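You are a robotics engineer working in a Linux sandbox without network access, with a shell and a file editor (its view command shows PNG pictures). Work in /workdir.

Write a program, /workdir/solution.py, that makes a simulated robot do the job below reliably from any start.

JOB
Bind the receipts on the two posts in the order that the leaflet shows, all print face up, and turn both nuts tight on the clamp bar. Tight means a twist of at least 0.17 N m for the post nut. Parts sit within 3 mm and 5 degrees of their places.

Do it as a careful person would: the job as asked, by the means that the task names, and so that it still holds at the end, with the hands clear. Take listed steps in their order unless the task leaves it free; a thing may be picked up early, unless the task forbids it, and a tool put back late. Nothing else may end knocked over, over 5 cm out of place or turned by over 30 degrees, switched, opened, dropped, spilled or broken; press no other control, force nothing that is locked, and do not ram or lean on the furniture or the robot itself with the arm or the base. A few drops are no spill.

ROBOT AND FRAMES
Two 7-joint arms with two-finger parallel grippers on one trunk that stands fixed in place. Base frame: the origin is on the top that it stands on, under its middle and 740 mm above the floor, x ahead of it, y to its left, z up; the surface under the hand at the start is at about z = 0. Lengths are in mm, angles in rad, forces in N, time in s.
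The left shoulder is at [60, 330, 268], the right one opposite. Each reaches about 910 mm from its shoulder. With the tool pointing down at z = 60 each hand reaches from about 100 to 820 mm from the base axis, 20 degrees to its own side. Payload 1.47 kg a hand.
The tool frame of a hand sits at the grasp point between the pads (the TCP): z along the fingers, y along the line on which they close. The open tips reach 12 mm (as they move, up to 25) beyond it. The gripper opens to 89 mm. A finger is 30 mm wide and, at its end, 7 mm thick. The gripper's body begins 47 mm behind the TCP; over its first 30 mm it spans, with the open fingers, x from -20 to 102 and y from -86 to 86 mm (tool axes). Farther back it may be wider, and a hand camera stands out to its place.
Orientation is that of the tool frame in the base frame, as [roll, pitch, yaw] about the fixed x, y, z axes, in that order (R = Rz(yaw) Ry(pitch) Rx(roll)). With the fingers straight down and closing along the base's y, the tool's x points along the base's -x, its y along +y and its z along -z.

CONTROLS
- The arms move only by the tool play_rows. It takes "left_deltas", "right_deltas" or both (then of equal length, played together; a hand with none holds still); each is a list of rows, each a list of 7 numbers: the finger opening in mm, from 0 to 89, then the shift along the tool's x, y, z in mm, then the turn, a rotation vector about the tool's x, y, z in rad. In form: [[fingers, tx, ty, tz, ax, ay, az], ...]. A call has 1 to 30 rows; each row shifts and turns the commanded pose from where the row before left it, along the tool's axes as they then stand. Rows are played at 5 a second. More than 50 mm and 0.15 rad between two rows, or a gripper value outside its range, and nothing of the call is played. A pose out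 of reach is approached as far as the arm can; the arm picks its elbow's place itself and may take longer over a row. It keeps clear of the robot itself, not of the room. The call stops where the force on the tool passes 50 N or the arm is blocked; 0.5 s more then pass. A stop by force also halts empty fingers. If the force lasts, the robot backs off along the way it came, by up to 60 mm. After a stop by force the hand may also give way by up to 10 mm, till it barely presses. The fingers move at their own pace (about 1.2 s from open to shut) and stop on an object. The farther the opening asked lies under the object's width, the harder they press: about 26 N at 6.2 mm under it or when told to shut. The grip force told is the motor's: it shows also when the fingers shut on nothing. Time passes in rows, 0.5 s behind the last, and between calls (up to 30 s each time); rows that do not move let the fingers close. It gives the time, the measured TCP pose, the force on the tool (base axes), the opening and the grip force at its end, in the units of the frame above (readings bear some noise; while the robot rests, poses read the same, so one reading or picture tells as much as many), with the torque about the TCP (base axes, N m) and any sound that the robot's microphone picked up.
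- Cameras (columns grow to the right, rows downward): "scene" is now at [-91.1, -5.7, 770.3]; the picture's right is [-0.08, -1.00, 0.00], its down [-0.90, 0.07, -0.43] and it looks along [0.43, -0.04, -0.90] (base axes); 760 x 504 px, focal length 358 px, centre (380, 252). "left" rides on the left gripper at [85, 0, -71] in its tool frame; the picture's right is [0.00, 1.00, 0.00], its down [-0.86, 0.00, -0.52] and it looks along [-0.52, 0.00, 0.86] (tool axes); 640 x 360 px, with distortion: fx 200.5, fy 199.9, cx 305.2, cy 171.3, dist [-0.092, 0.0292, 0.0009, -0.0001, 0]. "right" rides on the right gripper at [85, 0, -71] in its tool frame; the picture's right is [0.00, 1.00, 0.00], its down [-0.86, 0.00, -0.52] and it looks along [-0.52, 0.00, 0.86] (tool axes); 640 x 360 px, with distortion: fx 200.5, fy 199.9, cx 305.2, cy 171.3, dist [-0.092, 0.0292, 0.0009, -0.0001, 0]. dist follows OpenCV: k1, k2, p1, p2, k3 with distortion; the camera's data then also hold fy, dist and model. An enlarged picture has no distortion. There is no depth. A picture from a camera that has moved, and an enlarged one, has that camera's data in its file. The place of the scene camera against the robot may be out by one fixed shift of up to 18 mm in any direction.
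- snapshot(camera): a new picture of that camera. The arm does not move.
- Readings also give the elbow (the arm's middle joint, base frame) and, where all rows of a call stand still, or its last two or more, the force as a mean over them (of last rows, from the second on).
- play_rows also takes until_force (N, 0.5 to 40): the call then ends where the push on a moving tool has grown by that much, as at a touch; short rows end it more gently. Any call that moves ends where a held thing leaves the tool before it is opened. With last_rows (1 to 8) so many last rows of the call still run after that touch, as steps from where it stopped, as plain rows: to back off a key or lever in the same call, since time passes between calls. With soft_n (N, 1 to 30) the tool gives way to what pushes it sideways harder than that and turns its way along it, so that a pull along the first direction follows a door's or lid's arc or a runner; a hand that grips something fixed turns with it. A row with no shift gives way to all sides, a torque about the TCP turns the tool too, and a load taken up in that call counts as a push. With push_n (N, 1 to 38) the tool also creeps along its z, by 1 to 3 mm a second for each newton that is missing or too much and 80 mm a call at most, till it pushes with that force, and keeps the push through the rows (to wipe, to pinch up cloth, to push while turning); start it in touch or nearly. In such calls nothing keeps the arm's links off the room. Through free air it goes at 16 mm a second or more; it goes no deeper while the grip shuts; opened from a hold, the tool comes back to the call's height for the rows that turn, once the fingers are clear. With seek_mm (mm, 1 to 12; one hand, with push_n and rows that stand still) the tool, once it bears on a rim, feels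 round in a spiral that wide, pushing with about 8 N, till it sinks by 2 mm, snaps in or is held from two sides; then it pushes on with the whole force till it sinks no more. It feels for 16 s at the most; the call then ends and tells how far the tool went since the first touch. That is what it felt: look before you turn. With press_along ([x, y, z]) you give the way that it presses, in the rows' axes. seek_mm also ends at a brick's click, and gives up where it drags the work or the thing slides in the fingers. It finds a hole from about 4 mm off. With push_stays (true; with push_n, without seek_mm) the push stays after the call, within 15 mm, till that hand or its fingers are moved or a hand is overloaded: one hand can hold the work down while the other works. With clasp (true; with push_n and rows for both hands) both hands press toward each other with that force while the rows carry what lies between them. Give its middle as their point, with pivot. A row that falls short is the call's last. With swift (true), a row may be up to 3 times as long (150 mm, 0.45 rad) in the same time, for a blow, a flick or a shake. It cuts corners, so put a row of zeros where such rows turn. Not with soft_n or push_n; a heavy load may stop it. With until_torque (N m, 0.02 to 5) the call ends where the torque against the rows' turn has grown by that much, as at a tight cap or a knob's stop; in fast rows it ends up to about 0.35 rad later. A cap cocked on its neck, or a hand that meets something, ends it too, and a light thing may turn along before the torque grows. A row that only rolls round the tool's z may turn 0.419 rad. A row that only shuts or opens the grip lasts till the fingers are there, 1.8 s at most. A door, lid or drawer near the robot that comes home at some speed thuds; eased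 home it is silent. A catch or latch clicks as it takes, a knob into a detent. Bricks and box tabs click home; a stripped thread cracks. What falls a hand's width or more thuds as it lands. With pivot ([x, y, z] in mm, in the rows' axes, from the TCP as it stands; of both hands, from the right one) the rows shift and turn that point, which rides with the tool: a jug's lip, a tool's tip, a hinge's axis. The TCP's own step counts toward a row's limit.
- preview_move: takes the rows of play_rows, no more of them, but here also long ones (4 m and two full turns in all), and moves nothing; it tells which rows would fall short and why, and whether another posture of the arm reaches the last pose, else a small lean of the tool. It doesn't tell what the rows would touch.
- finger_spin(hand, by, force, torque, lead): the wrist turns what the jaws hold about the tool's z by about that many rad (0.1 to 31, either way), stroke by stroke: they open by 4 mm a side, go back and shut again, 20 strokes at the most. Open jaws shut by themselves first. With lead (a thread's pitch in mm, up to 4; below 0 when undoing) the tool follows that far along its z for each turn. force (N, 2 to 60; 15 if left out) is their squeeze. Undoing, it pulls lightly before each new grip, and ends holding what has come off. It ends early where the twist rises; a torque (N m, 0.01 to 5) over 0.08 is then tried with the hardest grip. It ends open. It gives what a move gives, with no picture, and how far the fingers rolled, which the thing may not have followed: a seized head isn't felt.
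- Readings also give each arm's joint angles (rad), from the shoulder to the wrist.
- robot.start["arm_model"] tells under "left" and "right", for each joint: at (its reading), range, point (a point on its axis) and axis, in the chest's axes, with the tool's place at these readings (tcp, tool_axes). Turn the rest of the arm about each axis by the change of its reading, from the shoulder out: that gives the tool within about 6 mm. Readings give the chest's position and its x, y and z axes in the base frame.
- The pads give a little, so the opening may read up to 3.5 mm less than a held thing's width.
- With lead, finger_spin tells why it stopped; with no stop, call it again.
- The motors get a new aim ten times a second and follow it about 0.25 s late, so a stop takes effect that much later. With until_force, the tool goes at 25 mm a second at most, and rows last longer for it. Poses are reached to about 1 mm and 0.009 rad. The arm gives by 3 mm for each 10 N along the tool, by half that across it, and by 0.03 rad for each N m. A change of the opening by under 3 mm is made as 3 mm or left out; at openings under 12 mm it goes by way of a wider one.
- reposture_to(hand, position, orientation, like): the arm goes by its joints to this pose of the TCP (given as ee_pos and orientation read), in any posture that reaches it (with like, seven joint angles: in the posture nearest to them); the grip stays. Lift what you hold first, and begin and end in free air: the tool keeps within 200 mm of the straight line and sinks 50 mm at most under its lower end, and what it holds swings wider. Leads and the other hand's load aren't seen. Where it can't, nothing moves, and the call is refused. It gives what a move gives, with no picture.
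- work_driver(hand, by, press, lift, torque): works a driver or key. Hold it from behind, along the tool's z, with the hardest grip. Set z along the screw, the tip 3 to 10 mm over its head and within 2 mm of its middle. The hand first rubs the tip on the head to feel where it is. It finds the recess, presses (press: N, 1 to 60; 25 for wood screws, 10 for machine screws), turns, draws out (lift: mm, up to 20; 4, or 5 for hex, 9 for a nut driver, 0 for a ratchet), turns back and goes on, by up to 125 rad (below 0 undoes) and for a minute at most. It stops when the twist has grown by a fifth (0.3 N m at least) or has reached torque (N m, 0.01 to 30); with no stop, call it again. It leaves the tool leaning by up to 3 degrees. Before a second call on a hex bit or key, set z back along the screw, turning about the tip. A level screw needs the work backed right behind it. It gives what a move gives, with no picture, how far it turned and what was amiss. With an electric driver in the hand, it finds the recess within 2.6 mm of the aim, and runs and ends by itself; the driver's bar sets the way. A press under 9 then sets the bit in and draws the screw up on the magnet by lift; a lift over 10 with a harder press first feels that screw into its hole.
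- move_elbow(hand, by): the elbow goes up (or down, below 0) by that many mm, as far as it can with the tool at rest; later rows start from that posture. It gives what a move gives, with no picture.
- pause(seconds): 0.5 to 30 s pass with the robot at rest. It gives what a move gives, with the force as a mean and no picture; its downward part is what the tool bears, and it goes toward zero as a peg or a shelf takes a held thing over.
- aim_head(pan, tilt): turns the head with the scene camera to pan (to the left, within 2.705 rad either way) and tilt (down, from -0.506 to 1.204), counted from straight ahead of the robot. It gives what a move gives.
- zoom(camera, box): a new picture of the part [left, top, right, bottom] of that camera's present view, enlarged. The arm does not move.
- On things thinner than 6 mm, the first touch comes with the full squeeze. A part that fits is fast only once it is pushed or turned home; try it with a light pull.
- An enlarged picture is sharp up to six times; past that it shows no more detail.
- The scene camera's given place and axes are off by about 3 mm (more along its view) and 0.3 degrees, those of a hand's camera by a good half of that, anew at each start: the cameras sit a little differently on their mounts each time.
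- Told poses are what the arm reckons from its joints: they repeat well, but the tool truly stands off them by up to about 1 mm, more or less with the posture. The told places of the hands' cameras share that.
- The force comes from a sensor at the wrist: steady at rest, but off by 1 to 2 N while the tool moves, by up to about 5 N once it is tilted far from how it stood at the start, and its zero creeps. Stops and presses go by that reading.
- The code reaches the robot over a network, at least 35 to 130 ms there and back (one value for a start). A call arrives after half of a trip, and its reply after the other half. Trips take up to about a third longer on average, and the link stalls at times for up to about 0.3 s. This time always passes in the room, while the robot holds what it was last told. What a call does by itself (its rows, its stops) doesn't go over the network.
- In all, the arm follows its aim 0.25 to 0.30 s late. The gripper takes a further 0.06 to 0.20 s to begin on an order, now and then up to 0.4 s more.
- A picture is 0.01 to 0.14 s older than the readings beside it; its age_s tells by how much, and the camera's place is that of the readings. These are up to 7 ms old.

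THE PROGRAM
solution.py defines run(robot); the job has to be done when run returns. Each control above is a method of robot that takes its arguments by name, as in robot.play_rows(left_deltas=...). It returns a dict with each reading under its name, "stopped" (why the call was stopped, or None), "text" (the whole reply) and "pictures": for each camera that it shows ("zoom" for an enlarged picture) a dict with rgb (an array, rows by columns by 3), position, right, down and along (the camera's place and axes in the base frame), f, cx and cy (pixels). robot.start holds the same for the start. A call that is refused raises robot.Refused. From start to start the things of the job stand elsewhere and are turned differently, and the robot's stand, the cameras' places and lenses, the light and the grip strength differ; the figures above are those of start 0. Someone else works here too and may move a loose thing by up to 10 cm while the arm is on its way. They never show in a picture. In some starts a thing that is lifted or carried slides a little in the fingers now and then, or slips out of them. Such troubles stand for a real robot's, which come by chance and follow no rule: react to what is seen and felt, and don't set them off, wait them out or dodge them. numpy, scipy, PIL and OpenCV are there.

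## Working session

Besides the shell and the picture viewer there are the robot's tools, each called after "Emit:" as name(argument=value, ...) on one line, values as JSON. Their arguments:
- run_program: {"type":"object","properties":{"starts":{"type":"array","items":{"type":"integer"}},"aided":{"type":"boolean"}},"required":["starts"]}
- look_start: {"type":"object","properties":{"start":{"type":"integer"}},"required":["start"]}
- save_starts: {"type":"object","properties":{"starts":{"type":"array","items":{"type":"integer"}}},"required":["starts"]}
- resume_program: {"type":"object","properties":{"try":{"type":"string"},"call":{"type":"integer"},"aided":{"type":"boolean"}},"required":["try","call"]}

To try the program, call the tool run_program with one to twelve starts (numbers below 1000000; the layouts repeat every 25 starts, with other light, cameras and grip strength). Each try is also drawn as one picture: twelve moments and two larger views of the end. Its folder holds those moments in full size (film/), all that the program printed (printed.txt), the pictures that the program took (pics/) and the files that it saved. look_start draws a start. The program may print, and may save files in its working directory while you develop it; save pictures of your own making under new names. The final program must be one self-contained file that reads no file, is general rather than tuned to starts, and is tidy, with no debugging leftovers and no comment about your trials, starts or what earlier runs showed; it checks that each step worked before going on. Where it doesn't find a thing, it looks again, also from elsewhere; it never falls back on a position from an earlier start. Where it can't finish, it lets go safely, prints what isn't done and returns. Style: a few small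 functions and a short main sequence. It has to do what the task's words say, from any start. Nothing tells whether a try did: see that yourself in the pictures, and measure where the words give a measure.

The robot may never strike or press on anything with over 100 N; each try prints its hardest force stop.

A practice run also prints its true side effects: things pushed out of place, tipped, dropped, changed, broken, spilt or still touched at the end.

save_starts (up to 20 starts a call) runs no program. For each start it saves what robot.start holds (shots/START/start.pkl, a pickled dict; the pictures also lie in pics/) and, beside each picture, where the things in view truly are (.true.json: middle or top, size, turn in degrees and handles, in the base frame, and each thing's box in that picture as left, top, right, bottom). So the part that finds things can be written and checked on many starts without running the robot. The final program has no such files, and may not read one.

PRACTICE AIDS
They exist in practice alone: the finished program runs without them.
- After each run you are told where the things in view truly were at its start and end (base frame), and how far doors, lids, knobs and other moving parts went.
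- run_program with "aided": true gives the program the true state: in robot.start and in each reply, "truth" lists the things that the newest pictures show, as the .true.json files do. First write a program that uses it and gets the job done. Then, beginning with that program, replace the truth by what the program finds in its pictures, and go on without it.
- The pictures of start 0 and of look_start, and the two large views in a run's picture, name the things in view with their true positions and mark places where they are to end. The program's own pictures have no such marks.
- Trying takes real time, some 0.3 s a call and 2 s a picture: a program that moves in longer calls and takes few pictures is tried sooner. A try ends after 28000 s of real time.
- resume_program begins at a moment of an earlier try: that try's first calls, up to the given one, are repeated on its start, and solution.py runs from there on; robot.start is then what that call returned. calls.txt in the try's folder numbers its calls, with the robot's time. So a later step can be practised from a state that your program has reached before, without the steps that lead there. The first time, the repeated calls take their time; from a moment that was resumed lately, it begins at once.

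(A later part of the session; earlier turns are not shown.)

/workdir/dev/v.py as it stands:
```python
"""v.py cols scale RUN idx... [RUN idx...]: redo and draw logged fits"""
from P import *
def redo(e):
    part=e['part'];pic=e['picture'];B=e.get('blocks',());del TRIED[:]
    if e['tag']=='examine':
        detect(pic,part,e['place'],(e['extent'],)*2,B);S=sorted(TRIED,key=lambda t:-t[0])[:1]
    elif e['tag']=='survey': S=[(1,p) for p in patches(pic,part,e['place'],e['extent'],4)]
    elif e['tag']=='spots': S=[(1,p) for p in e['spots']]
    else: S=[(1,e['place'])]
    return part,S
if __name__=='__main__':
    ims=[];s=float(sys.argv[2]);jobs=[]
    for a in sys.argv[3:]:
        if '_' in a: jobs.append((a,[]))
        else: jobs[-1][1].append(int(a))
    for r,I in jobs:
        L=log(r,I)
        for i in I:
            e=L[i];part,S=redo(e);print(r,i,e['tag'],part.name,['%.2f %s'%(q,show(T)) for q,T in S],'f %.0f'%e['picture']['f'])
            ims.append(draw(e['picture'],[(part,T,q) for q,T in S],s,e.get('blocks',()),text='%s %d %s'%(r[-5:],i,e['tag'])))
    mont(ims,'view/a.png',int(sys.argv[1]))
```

```bash
cd /workdir && cut -c1-200 runs/024_start4/printed.txt | awk '/survey clamp bar/{f=1} f' | head -100
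```

```text
 540 #383 survey clamp bar 115
 540 #384 examine clamp bar ['0.97 [420.7 99.1 4.2 y88.1 t0.0]', '0.97 [420.3 99.1 4.8 y87.8 t0.5]'] 116
 540 #386 choose left [3.14 0.   0.  ]
 544 #388 examine clamp bar ['0.91 [416.6 96.5 7.9 y88.0 t0.0]', '0.91 [416.6 96.4 8.0 y88.0 t1.3]'] 117
 552 #391 take clamp bar [416.6 96.5 26.0 y-92.0 t0.0] short 0.58 width 17.90
 558 #399 in hand 0.88 [-0.7 -0.1 -0.2 y-0.1 t0.7] 118
 558 #400 examine cover ['0.63 [309.4 -56.6 65.6 y-93.8 t0.2]', '0.60 [309.4 -56.6 65.5 y-93.8 t0.0]'] 119
 558 #401 posts 0.75 [308.4 -62.6 8.8 y-93.6 t0.0] 120
 560 #403 in hand 0.81 [-0.4 -0.0 -0.4 y-0.1 t0.6] 121
 561 #404 above, off by [-0.05  0.08 -0.3 ]
 564 #405 lower: left -0.50
 564 #405 lower: left -0.50
 568 #409 examine cover ['0.98 [309.5 -56.2 64.9 y-93.6 t0.0]', '0.92 [309.5 -56.2 64.6 y-93.6 t1.0]'] 122
 568 #410 examine clamp bar ['1.00 [324.0 -57.8 76.2 y-93.5 t1.2]', '0.91 [324.0 -57.8 77.2 y-93.5 t0.0]'] 123
 568 #411 posts 0.89 [308.3 -61.9 9.1 y-93.6 t0.0] 124
 568 #411 on posts clamp bar [0.9 -0.1 1.1 y0.1 t1.2]
 574 #414 survey nut 125
 574 #415 examine nut ['0.89 [208.5 -96.4 18.7 y-0.2 t0.0]', '0.89 [209.6 -96.8 16.0 y-0.5 t0.0]'] 126
 574 #416 examine nut ['1.00 [398.0 -78.0 16.0 y-0.3 t0.0]', '1.00 [397.2 -77.9 17.2 y-0.1 t0.0]'] 127
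 574 #417 examine nut ['0.30 [24.0 -35.0 12.5 y0.2 t0.0]', '0.29 [23.3 -35.0 16.0 y0.1 t0.0]'] 128
 574 #418 examine nut ['0.29 [19.1 -35.1 16.0 y-0.0 t0.0]', '0.29 [19.1 -35.1 16.0 y-0.0 t0.0]'] 129
 574 #420 choose right [3.14 0.   0.  ]
 580 #422 examine nut ['0.71 [207.4 -100.1 17.9 y-0.6 t0.0]', '0.69 [208.3 -100.1 16.0 y-1.1 t0.0]'] 130
 587 #425 take nut [208.3 -100.1 30.2 y178.9 t0.0] short 0.75 width 17.90
 597 #431 choose left [3.14 0.   0.  ]
 602 #433 examine nut [] 131
 609 #437 choose right [0. 0. 0.]
 613 #439 examine nut ['0.86 [397.3 -81.9 17.3 y-0.3 t0.0]', '0.82 [396.7 -81.9 16.0 y-0.8 t0.0]'] 132
 620 #442 take nut [396.7 -81.9 30.2 y-0.8 t0.0] short 0.39 width 24.30
 626 #452 in hand 0.89 [0.3 -0.1 0.8 y-0.1 t0.2] 133
 626 #453 examine cover ['0.99 [309.6 -57.7 66.7 y-93.4 t0.1]', '0.94 [309.8 -56.1 68.6 y-93.2 t1.2]'] 134
 626 #454 posts 0.89 [308.9 -64.0 9.4 y-93.2 t0.0] 135
 628 #456 in hand 0.70 [0.1 -0.2 -0.1 y0.0 t0.0] 136
 629 #457 above, off by [-0.26  0.12 -0.49]
 631 #458   ! right [326.1 -18.8 109.6 y41.8 t0.1] w 24.30 F [-0.3, -0.2, -0.8] stopped in row 4 (right hand): the force on the tool changed by as much as was asked; the  []
 631 #458 lower: left 4.71
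 631 #458 lower: left 4.71
 635 #460   turn [327.2 -17.8 109.3 y-120.7 t0.1] w 23.20 twist 0.01 q7 2.96 turned -2.83 5
 636 #461   ! right [327.3 -17.9 109.3 y-126.4 t0.3] w 23.20 F [-0.7, -1.3, 5.1]  ['right hand out of reach, approached as far as the arm can: row 1 (row 1: joint 7 at its end (1 is at the shoulder); 
 636 #461   turn [327.3 -17.9 109.3 y-126.4 t0.3] w 23.20 twist 0.03 q7 3.06 turned -2.93 0
 636 #462   ! right [327.3 -17.9 109.3 y-126.4 t0.3] w 23.20 F [-0.9, -0.9, 5.0]  ['right hand out of reach, approached as far as the arm can: row 1 (row 1: joint 7 at its end (1 is at the shoulder); 
 636 #462   turn [327.3 -17.9 109.3 y-126.4 t0.3] w 23.20 twist 0.01 q7 3.06 turned -2.93 1
 637 #463   ! right [327.3 -17.9 109.3 y-126.4 t0.3] w 23.20 F [-0.7, -1.0, 5.3]  ['right hand out of reach, approached as far as the arm can: row 1 (row 1: joint 7 at its end (1 is at the shoulder); 
 637 #463   turn [327.3 -17.9 109.3 y-126.4 t0.3] w 23.20 twist 0.02 q7 3.06 turned -2.93 2
 638 #464   ! right [327.3 -17.9 109.3 y-126.4 t0.3] w 23.20 F [-0.8, -1.0, 5.1]  ['right hand out of reach, approached as far as the arm can: row 1 (row 1: joint 7 at its end (1 is at the shoulder); 
 638 #464   turn [327.3 -17.9 109.3 y-126.4 t0.3] w 23.20 twist 0.01 q7 3.06 turned -2.93 3
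 639 #465   ! right [327.3 -17.9 109.3 y-126.4 t0.3] w 23.20 F [-0.6, -1.1, 5.2]  ['right hand out of reach, approached as far as the arm can: row 1 (row 1: joint 7 at its end (1 is at the shoulder); 
 639 #465   turn [327.3 -17.9 109.3 y-126.4 t0.3] w 23.20 twist 0.00 q7 3.06 turned -2.93 4
 640 #466   ! right [327.3 -17.9 109.3 y-126.4 t0.4] w 23.20 F [-1.8, -2.1, 7.8]  ['right hand out of reach, approached as far as the arm can: row 1 (row 1: joint 7 at its end (1 is at the shoulder); 
 640 #466   turn [327.3 -17.9 109.3 y-126.4 t0.4] w 23.20 twist -0.02 q7 3.06 turned -2.93 5
 640 #467   ! right [327.3 -17.9 109.2 y-126.5 t0.3] w 23.20 F [-2.1, -2.1, 7.7]  ['right hand out of reach, approached as far as the arm can: row 1 (row 1: joint 7 at its end (1 is at the shoulder); 
 640 #467   turn [327.3 -17.9 109.2 y-126.5 t0.3] w 23.20 twist -0.03 q7 3.06 turned -2.93 0
 641 #468   ! right [327.3 -17.9 109.2 y-126.4 t0.3] w 23.20 F [-1.9, -1.9, 7.5]  ['right hand out of reach, approached as far as the arm can: row 1 (row 1: joint 7 at its end (1 is at the shoulder); 
 641 #468   turn [327.3 -17.9 109.2 y-126.4 t0.3] w 23.20 twist 0.00 q7 3.05 turned -2.92 1
 642 #469   ! right [327.3 -17.9 109.2 y-126.4 t0.3] w 23.20 F [-1.7, -1.7, 7.2]  ['right hand out of reach, approached as far as the arm can: row 1 (row 1: joint 7 at its end (1 is at the shoulder); 
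 642 #469   turn [327.3 -17.9 109.2 y-126.4 t0.3] w 23.20 twist 0.00 q7 3.06 turned -2.93 2
 643 #470   ! right [327.3 -17.9 109.2 y-126.4 t0.3] w 23.20 F [-2.0, -1.7, 7.4]  ['right hand out of reach, approached as far as the arm can: row 1 (row 1: joint 7 at its end (1 is at the shoulder); 
 643 #470   turn [327.3 -17.9 109.2 y-126.4 t0.3] w 23.20 twist 0.00 q7 3.06 turned -2.93 3
 644 #471   ! right [327.3 -17.9 109.2 y-126.4 t0.3] w 23.20 F [-1.5, -2.0, 7.5]  ['right hand out of reach, approached as far as the arm can: row 1 (row 1: joint 7 at its end (1 is at the shoulder); 
 644 #471   turn [327.3 -17.9 109.2 y-126.4 t0.3] w 23.20 twist -0.01 q7 3.06 turned -2.93 4
 644 #472   ! right [327.3 -17.8 109.2 y-126.4 t0.3] w 23.20 F [-1.8, -1.9, 7.4]  ['right hand out of reach, approached as far as the arm can: row 1 (row 1: joint 7 at its end (1 is at the shoulder); 
 644 #472   turn [327.3 -17.8 109.2 y-126.4 t0.3] w 23.20 twist 0.00 q7 3.06 turned -2.93 5
 645 #473   ! right [327.3 -17.8 109.2 y-126.4 t0.3] w 23.20 F [-2.0, -2.0, 7.6]  ['right hand out of reach, approached as far as the arm can: row 1 (row 1: joint 7 at its end (1 is at the shoulder); 
 645 #473   turn [327.3 -17.8 109.2 y-126.4 t0.3] w 23.20 twist -0.02 q7 3.06 turned -2.93 0
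 646 #474   ! right [327.3 -17.9 109.2 y-126.5 t0.3] w 23.20 F [-1.8, -1.6, 7.5]  ['right hand out of reach, approached as far as the arm can: row 1 (row 1: joint 7 at its end (1 is at the shoulder); 
 646 #474   turn [327.3 -17.9 109.2 y-126.5 t0.3] w 23.20 twist -0.02 q7 3.06 turned -2.93 1
 647 #475   ! right [327.3 -17.8 109.2 y-126.4 t0.3] w 23.20 F [-1.9, -1.8, 7.6]  ['right hand out of reach, approached as far as the arm can: row 1 (row 1: joint 7 at its end (1 is at the shoulder); 
 647 #475   turn [327.3 -17.8 109.2 y-126.4 t0.3] w 23.20 twist 0.00 q7 3.06 turned -2.93 2
 648 #476   ! right [327.3 -17.8 109.2 y-126.4 t0.3] w 23.20 F [-1.8, -1.6, 7.5]  ['right hand out of reach, approached as far as the arm can: row 1 (row 1: joint 7 at its end (1 is at the shoulder); 
 648 #476   turn [327.3 -17.8 109.2 y-126.4 t0.3] w 23.20 twist -0.02 q7 3.06 turned -2.93 3
 648 #477   ! right [327.3 -17.8 109.2 y-126.5 t0.3] w 23.20 F [-1.8, -2.0, 7.6]  ['right hand out of reach, approached as far as the arm can: row 1 (row 1: joint 7 at its end (1 is at the shoulder); 
 648 #477   turn [327.3 -17.8 109.2 y-126.5 t0.3] w 23.20 twist -0.02 q7 3.06 turned -2.93 4
 649 #478   ! right [327.3 -17.8 109.2 y-126.5 t0.3] w 23.20 F [-1.6, -1.6, 7.4]  ['right hand out of reach, approached as far as the arm can: row 1 (row 1: joint 7 at its end (1 is at the shoulder); 
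 649 #478   turn [327.3 -17.8 109.2 y-126.5 t0.3] w 23.20 twist -0.02 q7 3.06 turned -2.93 5
 650 #479   ! right [327.3 -17.8 109.2 y-126.4 t0.3] w 23.20 F [-1.7, -1.7, 7.3]  ['right hand out of reach, approached as far as the arm can: row 1 (row 1: joint 7 at its end (1 is at the shoulder); 
 650 #479   turn [327.3 -17.8 109.2 y-126.4 t0.3] w 23.20 twist -0.01 q7 3.06 turned -2.93 0
 651 #480   ! right [327.3 -17.8 109.2 y-126.4 t0.3] w 23.20 F [-1.5, -1.9, 7.5]  ['right hand out of reach, approached as far as the arm can: row 1 (row 1: joint 7 at its end (1 is at the shoulder); 
 651 #480   turn [327.3 -17.8 109.2 y-126.4 t0.3] w 23.20 twist 0.00 q7 3.06 turned -2.93 1
 652 #481   ! right [327.3 -17.8 109.2 y-126.4 t0.3] w 23.20 F [-1.5, -1.5, 7.3]  ['right hand out of reach, approached as far as the arm can: row 1 (row 1: joint 7 at its end (1 is at the shoulder); 
 652 #481   turn [327.3 -17.8 109.2 y-126.4 t0.3] w 23.20 twist 0.01 q7 3.06 turned -2.93 2
 652 #482   ! right [327.4 -17.8 109.2 y-126.4 t0.3] w 23.20 F [-1.7, -1.8, 7.6]  ['right hand out of reach, approached as far as the arm can: row 1 (row 1: joint 7 at its end (1 is at the shoulder); 
 652 #482   turn [327.4 -17.8 109.2 y-126.4 t0.3] w 23.20 twist 0.00 q7 3.06 turned -2.93 3
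 653 #483   ! right [327.4 -17.8 109.2 y-126.4 t0.3] w 23.20 F [-1.6, -1.9, 7.4]  ['right hand out of reach, approached as far as the arm can: row 1 (row 1: joint 7 at its end (1 is at the shoulder); 
 653 #483   turn [327.4 -17.8 109.2 y-126.4 t0.3] w 23.20 twist 0.00 q7 3.05 turned -2.92 4
 654 #484   ! right [327.4 -17.8 109.2 y-126.4 t0.3] w 23.20 F [-1.7, -1.9, 7.5]  ['right hand out of reach, approached as far as the arm can: row 1 (row 1: joint 7 at its end (1 is at the shoulder); 
 654 #484   turn [327.4 -17.8 109.2 y-126.4 t0.3] w 23.20 twist -0.01 q7 3.05 turned -2.92 5
 655 #485   ! right [327.4 -17.8 109.2 y-126.4 t0.3] w 23.20 F [-1.7, -1.9, 7.7]  ['right hand out of reach, approached as far as the arm can: row 1 (row 1: joint 7 at its end (1 is at the shoulder); 
 655 #485   turn [327.4 -17.8 109.2 y-126.4 t0.3] w 23.20 twist -0.01 q7 3.06 turned -2.93 0
 656 #486   ! right [327.4 -17.8 109.2 y-126.5 t0.3] w 23.20 F [-1.6, -1.7, 7.5]  ['right hand out of reach, approached as far as the arm can: row 1 (row 1: joint 7 at its end (1 is at the shoulder); 
 656 #486   turn [327.4 -17.8 109.2 y-126.5 t0.3] w 23.20 twist 0.00 q7 3.06 turned -2.93 1
 656 #487   ! right [327.4 -17.8 109.2 y-126.4 t0.2] w 23.20 F [-1.4, -1.7, 7.4]  ['right hand out of reach, approached as far as the arm can: row 1 (row 1: joint 7 at its end (1 is at the shoulder); 
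 656 #487   turn [327.4 -17.8 109.2 y-126.4 t0.2] w 23.20 twist -0.01 q7 3.06 turned -2.93 2
 657 #488   ! right [327.4 -17.8 109.2 y-126.4 t0.2] w 23.20 F [-1.8, -1.7, 7.4]  ['right hand out of reach, approached as far as the arm can: row 1 (row 1: joint 7 at its end (1 is at the shoulder); 
 657 #488   turn [327.4 -17.8 109.2 y-126.4 t0.2] w 23.20 twist 0.00 q7 3.05 turned -2.92 3
 658 #489   ! right [327.4 -17.8 109.2 y-126.4 t0.2] w 23.20 F [-1.5, -1.3, 7.4]  ['right hand out of reach, approached as far as the arm can: row 1 (row 1: joint 7 at its end (1 is at the shoulder); 
 658 #489   turn [327.4 -17.8 109.2 y-126.4 t0.2] w 23.20 twist 0.00 q7 3.06 turned -2.93 4
 659 #490   ! right [327.4 -17.8 109.2 y-126.4 t0.2] w 23.20 F [-1.3, -1.5, 7.3]  ['right hand out of reach, approached as far as the arm can: row 1 (row 1: joint 7 at its end (1 is at the shoulder); 
 659 #490   turn [327.4 -17.8 109.2 y-126.4 t0.2] w 23.20 twist -0.01 q7 3.06 turned -2.93 5
 660 #491   ! right [327.4 -17.8 109.2 y-126.4 t0.2] w 23.20 F [-1.6, -1.4, 7.7]  ['right hand out of reach, approached as far as the arm can: row 1 (row 1: joint 7 at its end (1 is at the shoulder); 
 660 #491   turn [327.4 -17.8 109.2 y-126.4 t0.2] w 23.20 twist -0.01 q7 3.06 turned -2.93 0
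```

```bash
cd /workdir && PYTHONPATH=dev python dev/v.py 3 0.8 024_start1 5 6 024_start2 78 79 024_start4 130 131
```

```text
Traceback (most recent call last):
  File "/workdir/dev/v.py", line 2, in <module>
    from P import *
  File "/workdir/dev/P.py", line 3, in <module>
    exec(''.join(open('/workdir/src/'+f).read() for f in('a_head.py','b_see.py','c_move.py','d_job.py')))
    ~~~~^^^^^^^^^^^^^^^^^^^^^^^^^^^^^^^^^^^^^^^^^^^^^^^^^^^^^^^^^^^^^^^^^^^^^^^^^^^^^^^^^^^^^^^^^^^^^^^^^
  File "<string>", line 10, in <module>
ModuleNotFoundError: No module named 'cv2'
```

View /workdir/view/a.png

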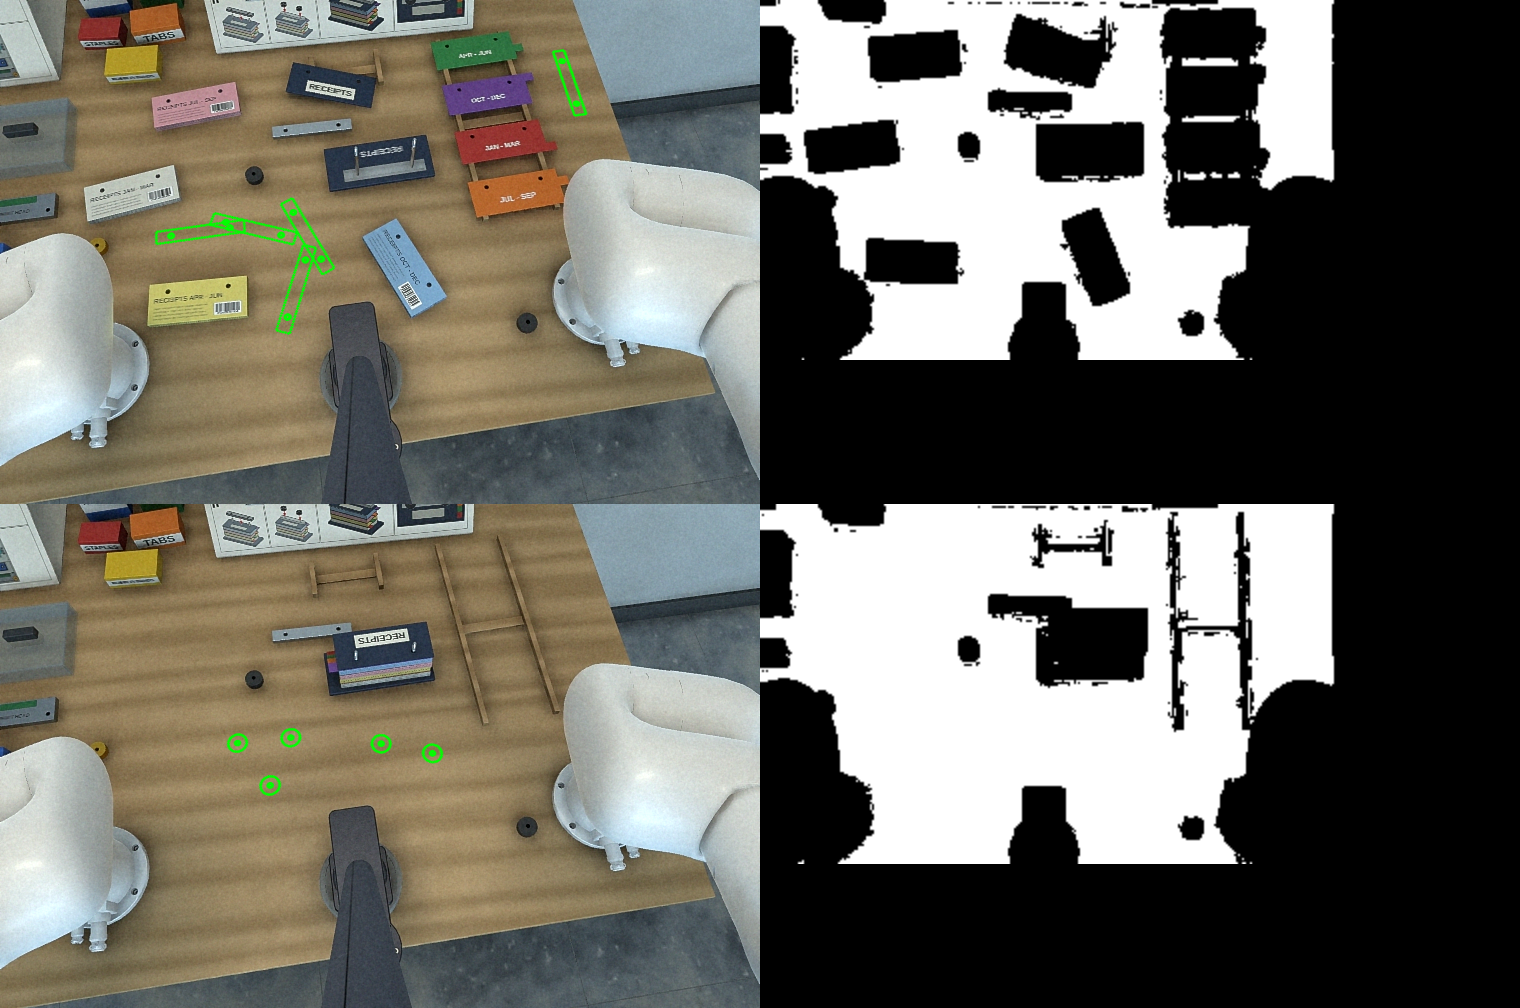

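```bash
cd /workdir && python dev/v.py 3 0.8 024_start1 5 6 024_start2 78 79 024_start4 130 131
```

```text
024_start1 5 examine white wad ['0.50 [389.8 84.9 1.6 y-99.5 t0.0]'] f 2781
024_start1 6 examine white wad ['0.50 [388.1 88.2 12.8 y-99.7 t0.0]'] f 381
024_start2 78 examine blue wad ['0.69 [281.9 23.6 6.0 y82.9 t0.0]'] f 2677
024_start2 79 examine blue wad ['0.47 [278.7 27.2 14.6 y82.1 t4.0]'] f 385
024_start4 130 examine nut ['0.71 [207.4 -100.1 17.9 y-0.6 t0.0]'] f 799
024_start4 131 examine nut [] f 800
```

View /workdir/view/a.png

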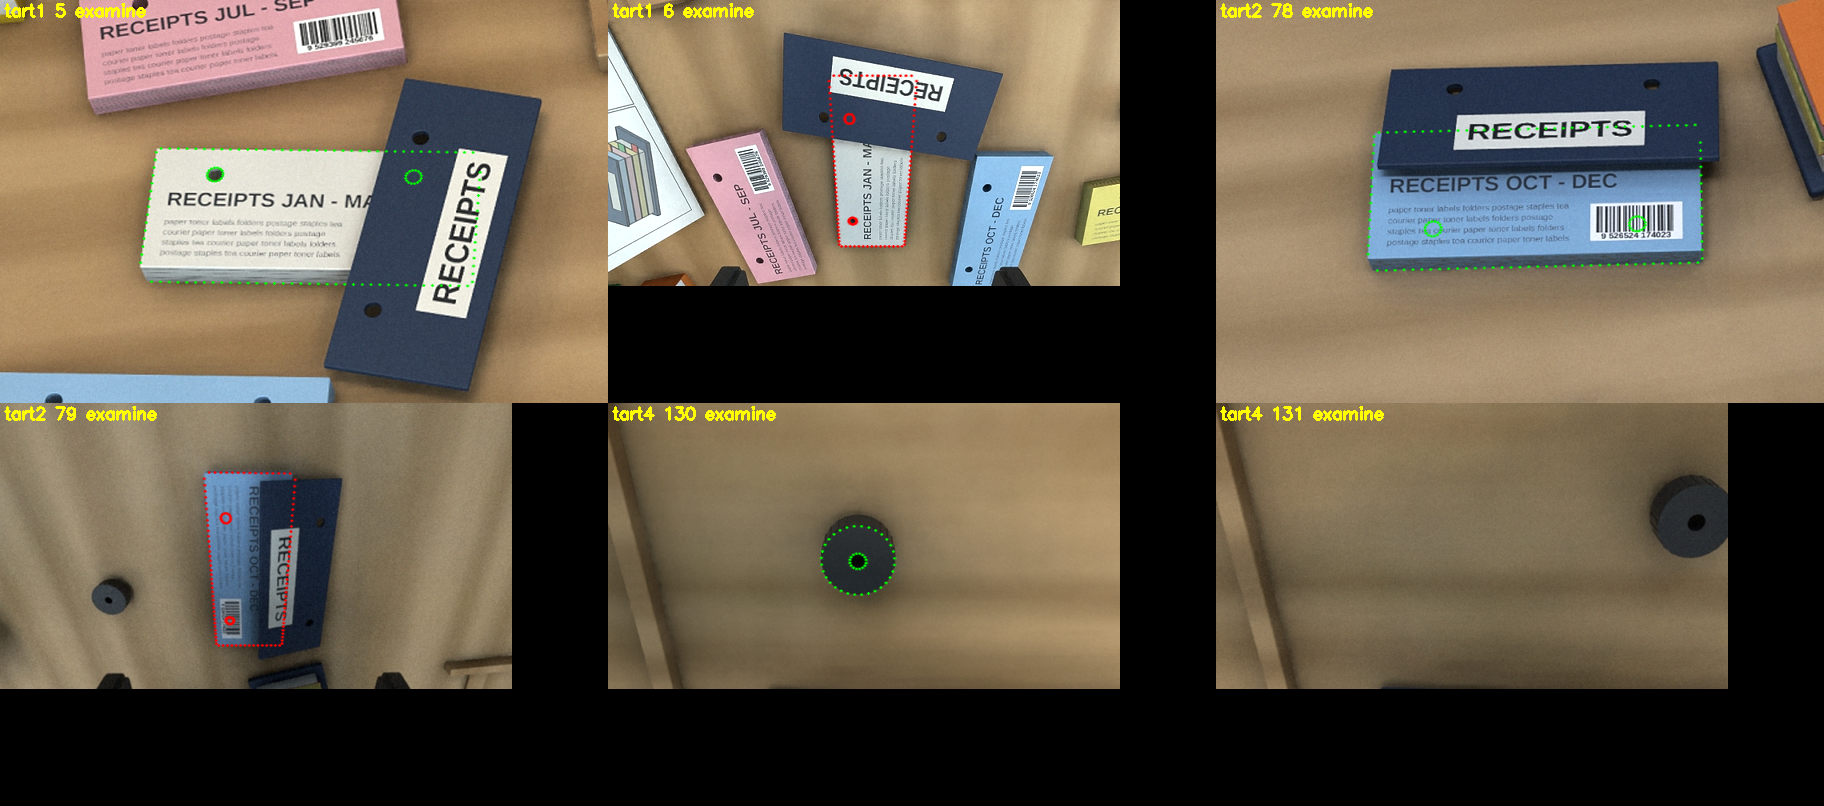

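```bash
cd /workdir && for s in 0 2 4; do echo == $s; grep -E "take|above|lower|on posts| ! |resync|Setback|posts " runs/024_start$s/printed.txt | awk '/take nut|take blue wad .*short [3-9]/{exit} 1' | sed -E 's/stopped in row ([0-9]+) \([a-z ]+\): /r\1 /; s/the force on the tool changed.*/FORCE/; s/it sank and bears.*first touch/SANK/' | cut -c1-120 | uniq | awk '/take/{printf "\n%s %s", $4,$5; next} /above/{sub(/.*off by/,""); printf " |A%s",$0; next} /lower/{printf " L%s",$NF; next} /on posts/{sub(/.*\[/,"[");printf " ON%s",$0; next} / posts /{sub(/.* posts /,""); sub(/ t0.*/,""); printf " P%s",$0; next} {sub(/^ *[0-9]+ #[0-9]+ +/,""); sub(/\[.*\] w.*\] r/,"r"); printf " <%s>", substr($0,1,50)}'; echo; done
```

```text
== 0

white wad P0.97 [305.1 -68.4 9.9 y90.7 |A [-0.4  -0.3  -0.62] <! left r8 FORCE> L59.88 <! left r3 SANK: [-0.8, -0.8, -60.8]']> L-0.92 P0.75 [304.0 -68.8 9.2 y90.6 ON[-0.8 -0.3 0.8 y-0.4 t0.1]
red divider <resync [0.6 -0.1 1.8 y0.1 t0.3]> P0.77 [304.5 -67.4 9.4 y90.3 |A [ 0.15 -0.04  0.17] <! right r4 FORCE> L65.27 <! right r3 SANK: [-1.1, -0.7, -44.7]']> L3.17 P1.00 [304.3 -67.2 9.3 y90.6 ON[-0.3 -0.4 1.1 y-0.1 t0.1] <! left [131.7 179.1 57.7 y-92.8 t0.3] w 64.80 F [->
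yellow wad
yellow wad P0.75 [304.2 -69.3 10.4 y90.6 |A [ 0.45  0.03 -0.45] <! left r8 FORCE> L45.85 <! left r3 SANK: [-0.2, 0.8, -47.2]']> L-1.25 P1.00 [304.0 -68.9 9.7 y90.4 ON[-0.2 -0.5 0.4 y-0.3 t0.1]
green divider P0.77 [305.0 -67.3 9.1 y90.2 |A [-1.02  1.01  0.05] <! right r8 FORCE> L34.25 <! right [299.8 -79.4 56.1 y-89.5 t0.7] w 54.80 F [> L3.75 P0.99 [301.2 -73.5 9.5 y90.2 ON[0.6 0.8 -0.9 y0.0 t0.1] <resync [-1.1 -1.7 0.5 y0.0 t0.2]>
pink wad P0.79 [302.1 -75.3 9.4 y90.6 |A [ 0.77 -0.16  0.15] <! left r3 FORCE> L51.35 <! left r3 SANK: [-2.2, 0.9, -51.6]']> L-0.15 P0.98 [301.0 -75.0 9.5 y90.2 ON[-1.5 -0.3 -0.4 y-0.1 t1.0]
orange divider P0.07 [301.3 -90.3 8.8 y-89.7 <resync [-2.0 1.3 -0.8 y-0.3 t0.2]> P0.56 [299.5 -73.1 9.5 y89.2 |A [-0.19 -0.03  0.98] <! right r4 FORCE> L38.38 <! right r3 SANK: [1.2, -0.8, -19.5]']> L18.08 P0.81 [300.7 -73.2 9.3 y90.2 |A [-0.31  0.24  0.27] L5.97 P0.75 [300.6 -73.3 9.0 y90.1 ON[0.3 -0.3 -0.4 y0.2 t0.1]
blue wad P0.88 [301.3 -74.3 9.4 y90.0 |A [ 0.04 -0.35 -1.56] <! right r8 FORCE> L18.64 <! right [298.9 -81.1 70.9 y92.1 t0.2] w 54.80 F [-> L-1.36 P0.50 [299.6 -75.2 8.9 y91.5 <Setback: the blue wad does not lie in its seat> <resync [-0.7 1.8 -0.4 y0.3 t0.2]> <resync [-0.3 -1.6 -0.6 y-0.2 t0.1]> P0.79 [298.3 -74.9 9.0 y91.1 ON[-0.9 -0.2 0.4 y0.5 t1.3]
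purple divider P0.83 [298.4 -75.0 10.0 y91.1 |A [-0.03  0.02 -0.16] L6.04 P1.00 [298.7 -75.1 9.3 y91.2 ON[0.2 -0.4 0.1 y-0.2 t0.1]
cover [447.8 P0.95 [298.2 -74.9 9.5 y91.2 |A [-0.61 -0.06 -0.26] L0.74 P1.00 [298.7 -75.2 9.3 y91.2 ON[0.2 0.6 -0.1 y-0.1 t0.1]
clamp bar P0.93 [297.9 -76.9 9.2 y91.1 |A [-0.1   0.26 -0.04] L0.26 P0.84 [298.4 -77.2 8.6 y91.0 ON[-0.0 0.5 1.2 y0.1 t0.0]
== 2
 <! right [317.1 -425.7 341.5 y-106.0 t0.2] w 88.90 > <! right r2 FORCE>
white wad <resync [-0.5 1.1 -1.5 y0.2 t0.2]> <! left r2 FORCE>
white wad <resync [1.6 -0.0 -0.0 y-0.0 t0.1]> <! left r2 FORCE>
white wad <! right r2 FORCE>
white wad <resync [2.0 -0.2 0.5 y-0.0 t0.0]> <! right r2 FORCE>
white wad <Setback: the white wad could not be gripped> <! left r2 FORCE>
white wad <! left r2 FORCE>
white wad <resync [0.4 -1.7 -0.5 y0.2 t0.1]> <! right r2 FORCE>
white wad <resync [1.9 1.8 -1.9 y0.3 t0.4]> <! left r3 FORCE>
white wad P0.94 [304.0 -152.8 8.4 y-82.0 |A [-0.71  0.27 -0.31] <! left r7 FORCE> L61.29 <! left [299.9 -99.7 40.8 y-79.3 t0.4] w 55.30 F [-> L6.19 P1.00 [309.6 -150.4 9.6 y-80.5 ON[-0.3 -0.1 0.1 y0.8 t0.1]
red divider P0.75 [311.2 -149.2 9.0 y-80.8 |A [0.78 0.92 0.88] <! right r4 FORCE> L66.18 <! right r3 SANK: [-4.0, -0.9, -62.7]']> L3.38 P0.75 [310.1 -149.7 8.8 y-80.5 ON[-0.6 0.2 -0.3 y-1.0 t0.0]
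yellow wad <resync [-0.2 -1.6 0.6 y0.0 t0.3]> P0.97 [309.4 -150.4 9.8 y-81.1 |A [-0.23  0.49  0.37] L-0.43 P1.00 [309.1 -150.1 9.0 y-80.8 ON[-1.0 -0.1 0.4 y179.5 t0.1]
green divider P0.75 [310.7 -149.6 8.5 y-80.7 |A [-0.39  0.27  0.  ] <! right r3 FORCE> L52.80 <! right r3 SANK: [-1.6, -1.2, -49.1]']> L3.80 P0.79 [310.4 -149.6 8.8 y-80.5 ON[0.7 0.0 0.8 y-0.3 t0.1] <resync [-0.3 0.0 -2.0 y0.1 t0.3]>
pink wad <resync [2.4 -0.7 0.1 y-0.2 t0.6]> P0.98 [309.8 -150.8 9.6 y-80.6 |A [0.47 0.55 1.09] <! left r8 FORCE> L32.39 <! left r3 SANK: [-0.8, 0.6, -33.8]']> L-1.51 P0.98 [309.6 -149.7 9.5 y-80.8 ON[-1.4 0.2 -0.8 y1.0 t1.1]
orange divider P0.94 [309.8 -149.5 10.2 y-80.2 |A [ 0.52 -0.55 -0.29] L5.91 P0.75 [309.6 -148.5 9.5 y-80.4 ON[1.4 0.2 -0.8 y0.1 t0.0] <Setback: the blue wad is not to be seen> <! right r2 FORCE>
== 4

white wad P0.75 [307.4 -62.8 8.8 y-93.2 |A [ 0.3  -0.01 -0.58] <! left r22 FORCE> L0.22 P0.97 [307.4 -63.0 8.5 y-93.1 ON[1.5 0.6 1.1 y-0.0 t1.5]
red divider P0.96 [307.0 -62.5 9.5 y-92.8 |A [-0.27  0.35  0.21] L6.81 P1.00 [306.8 -62.9 8.8 y-92.9 ON[-0.5 -0.9 -0.3 y0.1 t0.1]
yellow wad P0.90 [307.5 -62.2 8.3 y-93.1 |A [-0.4  -0.08 -0.84] <! left r19 FORCE> L0.26 P1.00 [307.2 -61.8 8.1 y-93.2 ON[-0.8 0.1 1.2 y-0.1 t1.4]
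green divider P0.75 [307.5 -62.9 9.6 y-93.2 |A [ 0.08 -0.7   0.3 ] <! right r8 FORCE> L34.00 <! right [307.9 -57.7 56.3 y86.0 t0.0] w 54.70 F [2> L2.40 P1.00 [308.5 -63.7 9.1 y-93.4 ON[-1.3 -0.4 1.3 y-0.4 t0.0]
pink wad <resync [-0.5 0.1 1.7 y0.1 t0.3]> P0.85 [308.6 -62.7 9.2 y-93.6 |A [0.57 0.33 0.28] <! left r9 FORCE> L32.78 <! left r3 SANK: [-0.5, 0.5, -33.6]']> L-0.82 P0.68 [308.5 -62.1 9.1 y-93.6 ON[1.2 0.3 -0.0 y0.2 t0.0]
orange divider P0.62 [308.6 -62.7 9.2 y-93.4 |A [0.78 0.16 0.52] <! right r4 FORCE> L38.12 <! right r3 SANK: [-0.7, -0.9, -35.9]']> L1.42 P0.75 [308.2 -64.0 9.3 y-93.3 ON[-1.0 0.2 0.2 y0.4 t0.0] <! left r2 FORCE>
```

```bash
cd /workdir && grep -n "def lower" -A26 src_v1/d_job.py; grep -E "above|sunk|stop" runs/015_start0/printed.txt | cut -c1-110; head -12 runs/024_start2/printed.txt | cut -c1-330; grep -E "first touch" runs/024_start*/printed.txt | grep -v "124\.[0-9] y" | head -18 | sed -E 's/stopped in row ([0-9]+) \([a-z ]+\): /r\1 /' | cut -c6-250
```

```text
   39 stop stopped in row 2 (right hand): the force on the tool changed by as much as was asked; the commanded
   72 above, off by [ 0.29  0.39 -0.34]
   77 sunk 78.54 left -0.54
  111 above, off by [-0.16 -0.04  0.2 ]
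  115 sunk 59.60 left 6.39
  137 stop time: 136.8
  173 above, off by [ 0.63 -0.2  -0.68]
  177 sunk 64.60 left -0.10
  212 above, off by [-0.4   0.54  0.12]
  216 sunk 47.48 left 5.02
  252 above, off by [-0.   -0.26 -0.34]
  254 stop stopped in row 8 (left hand): the force on the tool changed by as much as was asked; the commanded 
  254 sunk 17.84 left 33.16
  289 above, off by [-0.33  0.05 -0.1 ]
  292 sunk 33.10 left 5.89
  326 above, off by [0.29 0.16 0.01]
  329 sunk 37.20 left 0.30
  363 above, off by [-0.43  0.77 -0.14]
  365 sunk 19.54 left 5.95
  400 above, off by [-0.24 -0.43 -0.22]
  402 sunk 22.22 left 1.78
  435 above, off by [ 0.25  0.86 -0.77]
  437 stop stopped in row 8 (left hand): the force on the tool changed by as much as was asked; the commanded 
  437 sunk 18.68 left 2.32
   1 #3 calibrate right 0.98 [ 86.29   0.89 -74.07] 0
   1 #4 calibrate left 0.98 [ 83.55  -1.86 -69.17] 1
   4 #5   ! right [317.1 -425.7 341.5 y-106.0 t0.2] w 88.90 F [-0.2, 0.2, 0.0]  ["right hand out of reach, approached as far as the arm can: row 11 (row 11: the arm would meet the robot's body; short by 11.0 mm and 0.14 rad)"]
  15 #9 survey binder back 2
  15 #10 examine binder back ['0.94 [308.6 -158.1 3.5 y-81.5 t0.7]', '0.70 [308.2 -158.0 3.9 y-81.6 t0.2]'] 3
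  15 #11 survey white wad 4
  15 #12 examine white wad ['0.77 [366.4 13.3 6.5 y-94.8 t0.0]', '0.77 [366.4 13.3 6.7 y-94.8 t0.8]'] 5
  15 #14 choose right [3.14 0.   0.  ]
  21 #16 examine white wad ['0.81 [363.3 17.1 10.3 y-94.7 t0.1]', '0.62 [363.3 17.0 11.4 y-94.8 t1.2]'] 6
  27 #18   ! right [364.0 17.1 34.7 y85.1 t0.3] w 65.10 F [0.1, -0.2, 1.5] stopped in row 2 (right hand): the force on the tool changed by as much as was asked; the  []
  27 #18 take white wad [363.3 17.1 22.3 y85.3 t0.1] short 12.46 width 65.10
  36 #24 choose left [3.14 0.   0.  ]
024_start0/printed.txt:  51 #32   ! left [304.4 -75.9 32.8 y90.3 t1.1] w 54.80 F [0.0, 0.0, -0.7] r3 it sank and bears again, or is held from two sides; the comm ['the left tool went since the first touch: [-0.8, -0.8, -60.8]']
024_start0/printed.txt:  96 #62   ! right [303.8 -72.5 42.0 y-89.4 t1.1] w 54.80 F [-1.1, -0.6, 1.6] r3 it sank and bears again, or is held from two sides; the com ['the right tool went since the first touch: [-1.1, -0.7, -44.7]']
024_start0/printed.txt: 158 #114   ! left [304.7 -69.4 49.6 y-89.9 t14.3] w 54.80 F [-0.1, 0.3, 0.2] r3 it sank and bears again, or is held from two sides; the comm ['the left tool went since the first touch: [-0.2, 0.8, -47.2]']
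024_start0/printed.txt: 204 #144   ! right [299.8 -79.4 56.1 y-89.5 t0.7] w 54.80 F [3.3, -2.9, 3.3]  ['the right tool went since the first touch: [-4.3, -6.3, 0.4]']
024_start0/printed.txt: 247 #174   ! left [301.0 -81.9 61.3 y90.1 t0.3] w 54.80 F [-0.2, -0.4, 0.9] r3 it sank and bears again, or is held from two sides; the comm ['the left tool went since the first touch: [-2.2, 0.9, -51.6]']
024_start0/printed.txt: 300 #210   ! right [300.3 -79.7 83.6 y89.4 t1.5] w 54.80 F [-0.1, 0.0, 0.3] r3 it sank and bears again, or is held from two sides; the com ['the right tool went since the first touch: [1.2, -0.8, -19.5]']
024_start0/printed.txt: 366 #251   ! right [298.9 -81.1 70.9 y92.1 t0.2] w 54.80 F [-0.1, 0.6, 4.2]  ['the right tool went since the first touch: [-2.7, -1.0, -1.1]']
024_start2/printed.txt: 190 #111   ! left [299.9 -99.7 40.8 y-79.3 t0.4] w 55.30 F [-0.1, -0.1, 5.0]  ['the left tool went since the first touch: [3.7, 3.1, 0.1]']
024_start2/printed.txt: 239 #141   ! right [308.7 -142.2 42.8 y-81.2 t1.3] w 54.90 F [-0.6, -0.3, 1.6] r3 it sank and bears again, or is held from two sides; the com ['the right tool went since the first touch: [-4.0, -0.9, -62.7]']
024_start2/printed.txt: 321 #200   ! right [308.9 -143.3 55.3 y-80.8 t1.0] w 54.90 F [0.0, -0.1, 1.1] r3 it sank and bears again, or is held from two sides; the com ['the right tool went since the first touch: [-1.6, -1.2, -49.1]']
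024_start2/printed.txt: 365 #230   ! left [308.9 -146.0 58.6 y-79.5 t1.0] w 54.90 F [-0.7, 0.2, 1.0] r3 it sank and bears again, or is held from two sides; the comm ['the left tool went since the first touch: [-0.8, 0.6, -33.8]']
024_start4/printed.txt: 170 #119   ! right [307.9 -57.7 56.3 y86.0 t0.0] w 54.70 F [2.0, -1.0, 4.9]  ['the right tool went since the first touch: [-0.4, 0.4, 0.4]']
024_start4/printed.txt: 210 #149   ! left [308.9 -55.6 59.4 y-93.4 t1.4] w 54.70 F [-0.3, 0.0, 0.1] r3 it sank and bears again, or is held from two sides; the comm ['the left tool went since the first touch: [-0.5, 0.5, -33.6]']
024_start4/printed.txt: 249 #188   ! right [309.9 -50.8 71.1 y-92.7 t14.4] w 54.70 F [-0.2, -0.1, 0.8] r3 it sank and bears again, or is held from two sides; the com ['the right tool went since the first touch: [-0.7, -0.9, -35.9]']
024_start4/printed.txt: 499 #351   ! left [308.2 -78.2 84.7 y86.2 t0.5] w 57.40 F [-0.5, 0.0, 0.8] r3 it sank and bears again, or is held from two sides; the comm ['the left tool went since the first touch: [-0.4, 0.9, -23.4]']
024_start4/printed.txt: 757 #580   ! right [325.7 -17.6 125.0 y40.5 t0.0] w 23.20 F [-1.0, -2.0, 5.5]  ['the right tool went since the first touch: [-1.5, 1.5, -0.1]']
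024_start4/printed.txt: 912 #766   ! right [326.5 -19.9 125.2 y40.7 t0.4] w 23.20 F [0.5, -1.8, 6.8]  ['the right tool went since the first touch: [-0.9, -1.2, 0.0]']
024_start4/printed.txt: 988 #858   ! right [324.9 -17.6 125.8 y40.7 t0.2] w 23.20 F [-1.6, -1.3, 5.0]  ['the right tool went since the first touch: [-1.7, 1.4, 0.0]']
```

```bash
cd /workdir && grep -n "until_force" src_v1/*.py; grep -n "def bind" -B42 -A22 src_v1/d_job.py | sed -n 1,75p; grep -n "def move" -A16 src_v1/c_move.py
```

```text
src_v1/d_job.py:123:    arm.move(raised(tool, 0), until_force=4)
src_v1/d_job.py:245:        arm.move(raised(goal, {BAR: -1, COVER: 1.5}.get(part, 6 if part.tab else 0)), step=4, until_force=4)
src_v1/d_job.py:267:    arm.move(spot @ hold, until_force=4)
197-    for place in guesses:
198-        for _ in range(2):
199-            place = level(*place[:2, 3], 9, yaw_of(place))
200-            place, quality = fit(picture, BACK, place, (1.5, 0.002), blocks + job.blocks(place))
201-        fits.append((place, quality))
202-    place, quality = max(fits, key=lambda result: result[1])
203-    note("binder", ["%.2f %s" % (q, show(p)) for p, q in fits], keep("binder", picture, part=BACK.name, place=place, blocks=blocks + job.blocks(place), tool=arm.tool, n=len(job.stack)))  #D
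204-    if quality < 0.3:
205-        raise Setback("the binder is not where it was")
206-    job.binder = place
207-    return picture
208-
209-
210-def seated(job, arm, part, seat):
211-    """Whether the part lies in its place on the posts."""
212-    posts = [(job.binder, (x - 5, y - 5, 0), (x + 5, y + 5, z)) for x, y, z in POSTS]
213-    picture = arm.look(space_round(part, job.binder @ seat, 15))
214-    place, quality = fit(picture, part, job.binder @ seat, (10, 0.05), arm.blocks() + posts)
215-    off = inv(job.binder @ seat) @ place
216-    note("seated", quality, off, keep("seated", picture, part=part.name, place=place, blocks=arm.blocks() + posts))  #D
217-    return quality > GOOD and np.abs(off[:3, 3]).max() < 3 and np.linalg.norm(turn_of(off)) < 0.06
218-
219-
220-def as_block(part, place):
221-    rim = outline(part, 1)
222-    return place, (*rim.min(0), -part.size[2] - 0.5), (*rim.max(0), 0.3)
223-
224-
225-def line_up(job, arm, part, seat, hold, attempt):
226-    """Measures the held part and the posts, and brings its holes just over them."""
227-    paths = [path for path in ways_to(job, part, seat)(arm, hold) if arm.reaches(arm.route(arm.aim, path[0]) + path[1:])]
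228-    if not paths:
229-        raise Setback("the posts are out of reach")
230-    arm.travel(paths[attempt % len(paths)][0])
231-    hold = in_hand(arm, part, hold)
232-    measure_binder(job, arm, [as_block(part, arm.tool @ inv(hold))])
233-    above = over_posts(job, part, seat, hold)
234-    arm.move(at_height(above, TRAVEL), above)
235-    note("above, off by", (inv(job.binder) @ arm.tool @ inv(hold))[:3, 3] - (inv(job.binder) @ above @ inv(hold))[:3, 3])  #D
236-    return hold
237-
238-
239:def bind(job, part):
240-    seat = job.seat(part)
241-    arm, hold = pick(job, part, ways_to(job, part, seat))
242-    for attempt in range(4):
243-        hold = line_up(job, arm, part, seat, hold, attempt)
244-        above, goal = arm.aim, job.binder @ seat @ hold
245-        arm.move(raised(goal, {BAR: -1, COVER: 1.5}.get(part, 6 if part.tab else 0)), step=4, until_force=4)
246-        sunk = above[2, 3] - arm.tool[2, 3] - 5
247-        note("sunk", sunk, "left", arm.tool[2, 3] - goal[2, 3])  #D
248-        if sunk > 8:
249-            break
250-        arm.move(at_height(above, TRAVEL))
251-    else:
252-        raise Setback("the %s does not go onto the posts" % part.name)
253-    arm.grip(part.size[1] + 8)
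254-    arm.move(hover(arm.aim), step=25)
255-    job.stack.append((part, seat))
256-    arm.grip(89)
257-    measure_binder(job, arm)
258-    seated(job, arm, part, seat)
259-
260-
261-def set_aside(job, part, spot):
57:    def move(self, *goals, step=45, **limits):
58-        """Moves straight from goal to goal. Tells whether it got to the last."""
59-        rows = rows_along(self.aim, goals, self.opening, step, 0.14) + [[self.opening] + [0] * 6]
60-        self.parked = False
61-        for first in range(0, len(rows), 30):
62-            self.read(self.robot.play_rows(**{self.name + "_deltas": rows[first:first + 30]}, **limits))
63-            if self.reply["stopped"] or "out of reach" in self.reply["text"]:
64-                note("stop", self.reply["stopped"] or self.reply["text"][:300], self.tool[:3, 3], self.reply[self.name + "_ft_force"], self.reply[self.name + "_wrist_torque"])  #D
65-                self.aim = self.tool
66-                return False
67-        self.aim = goals[-1]
68-        return True
69-
70-    def grip(self, opening):
71-        self.opening = float(opening)
72-        self.read(self.robot.play_rows(**{self.name + "_deltas": [[self.opening] + [0] * 6]}))
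73-
```

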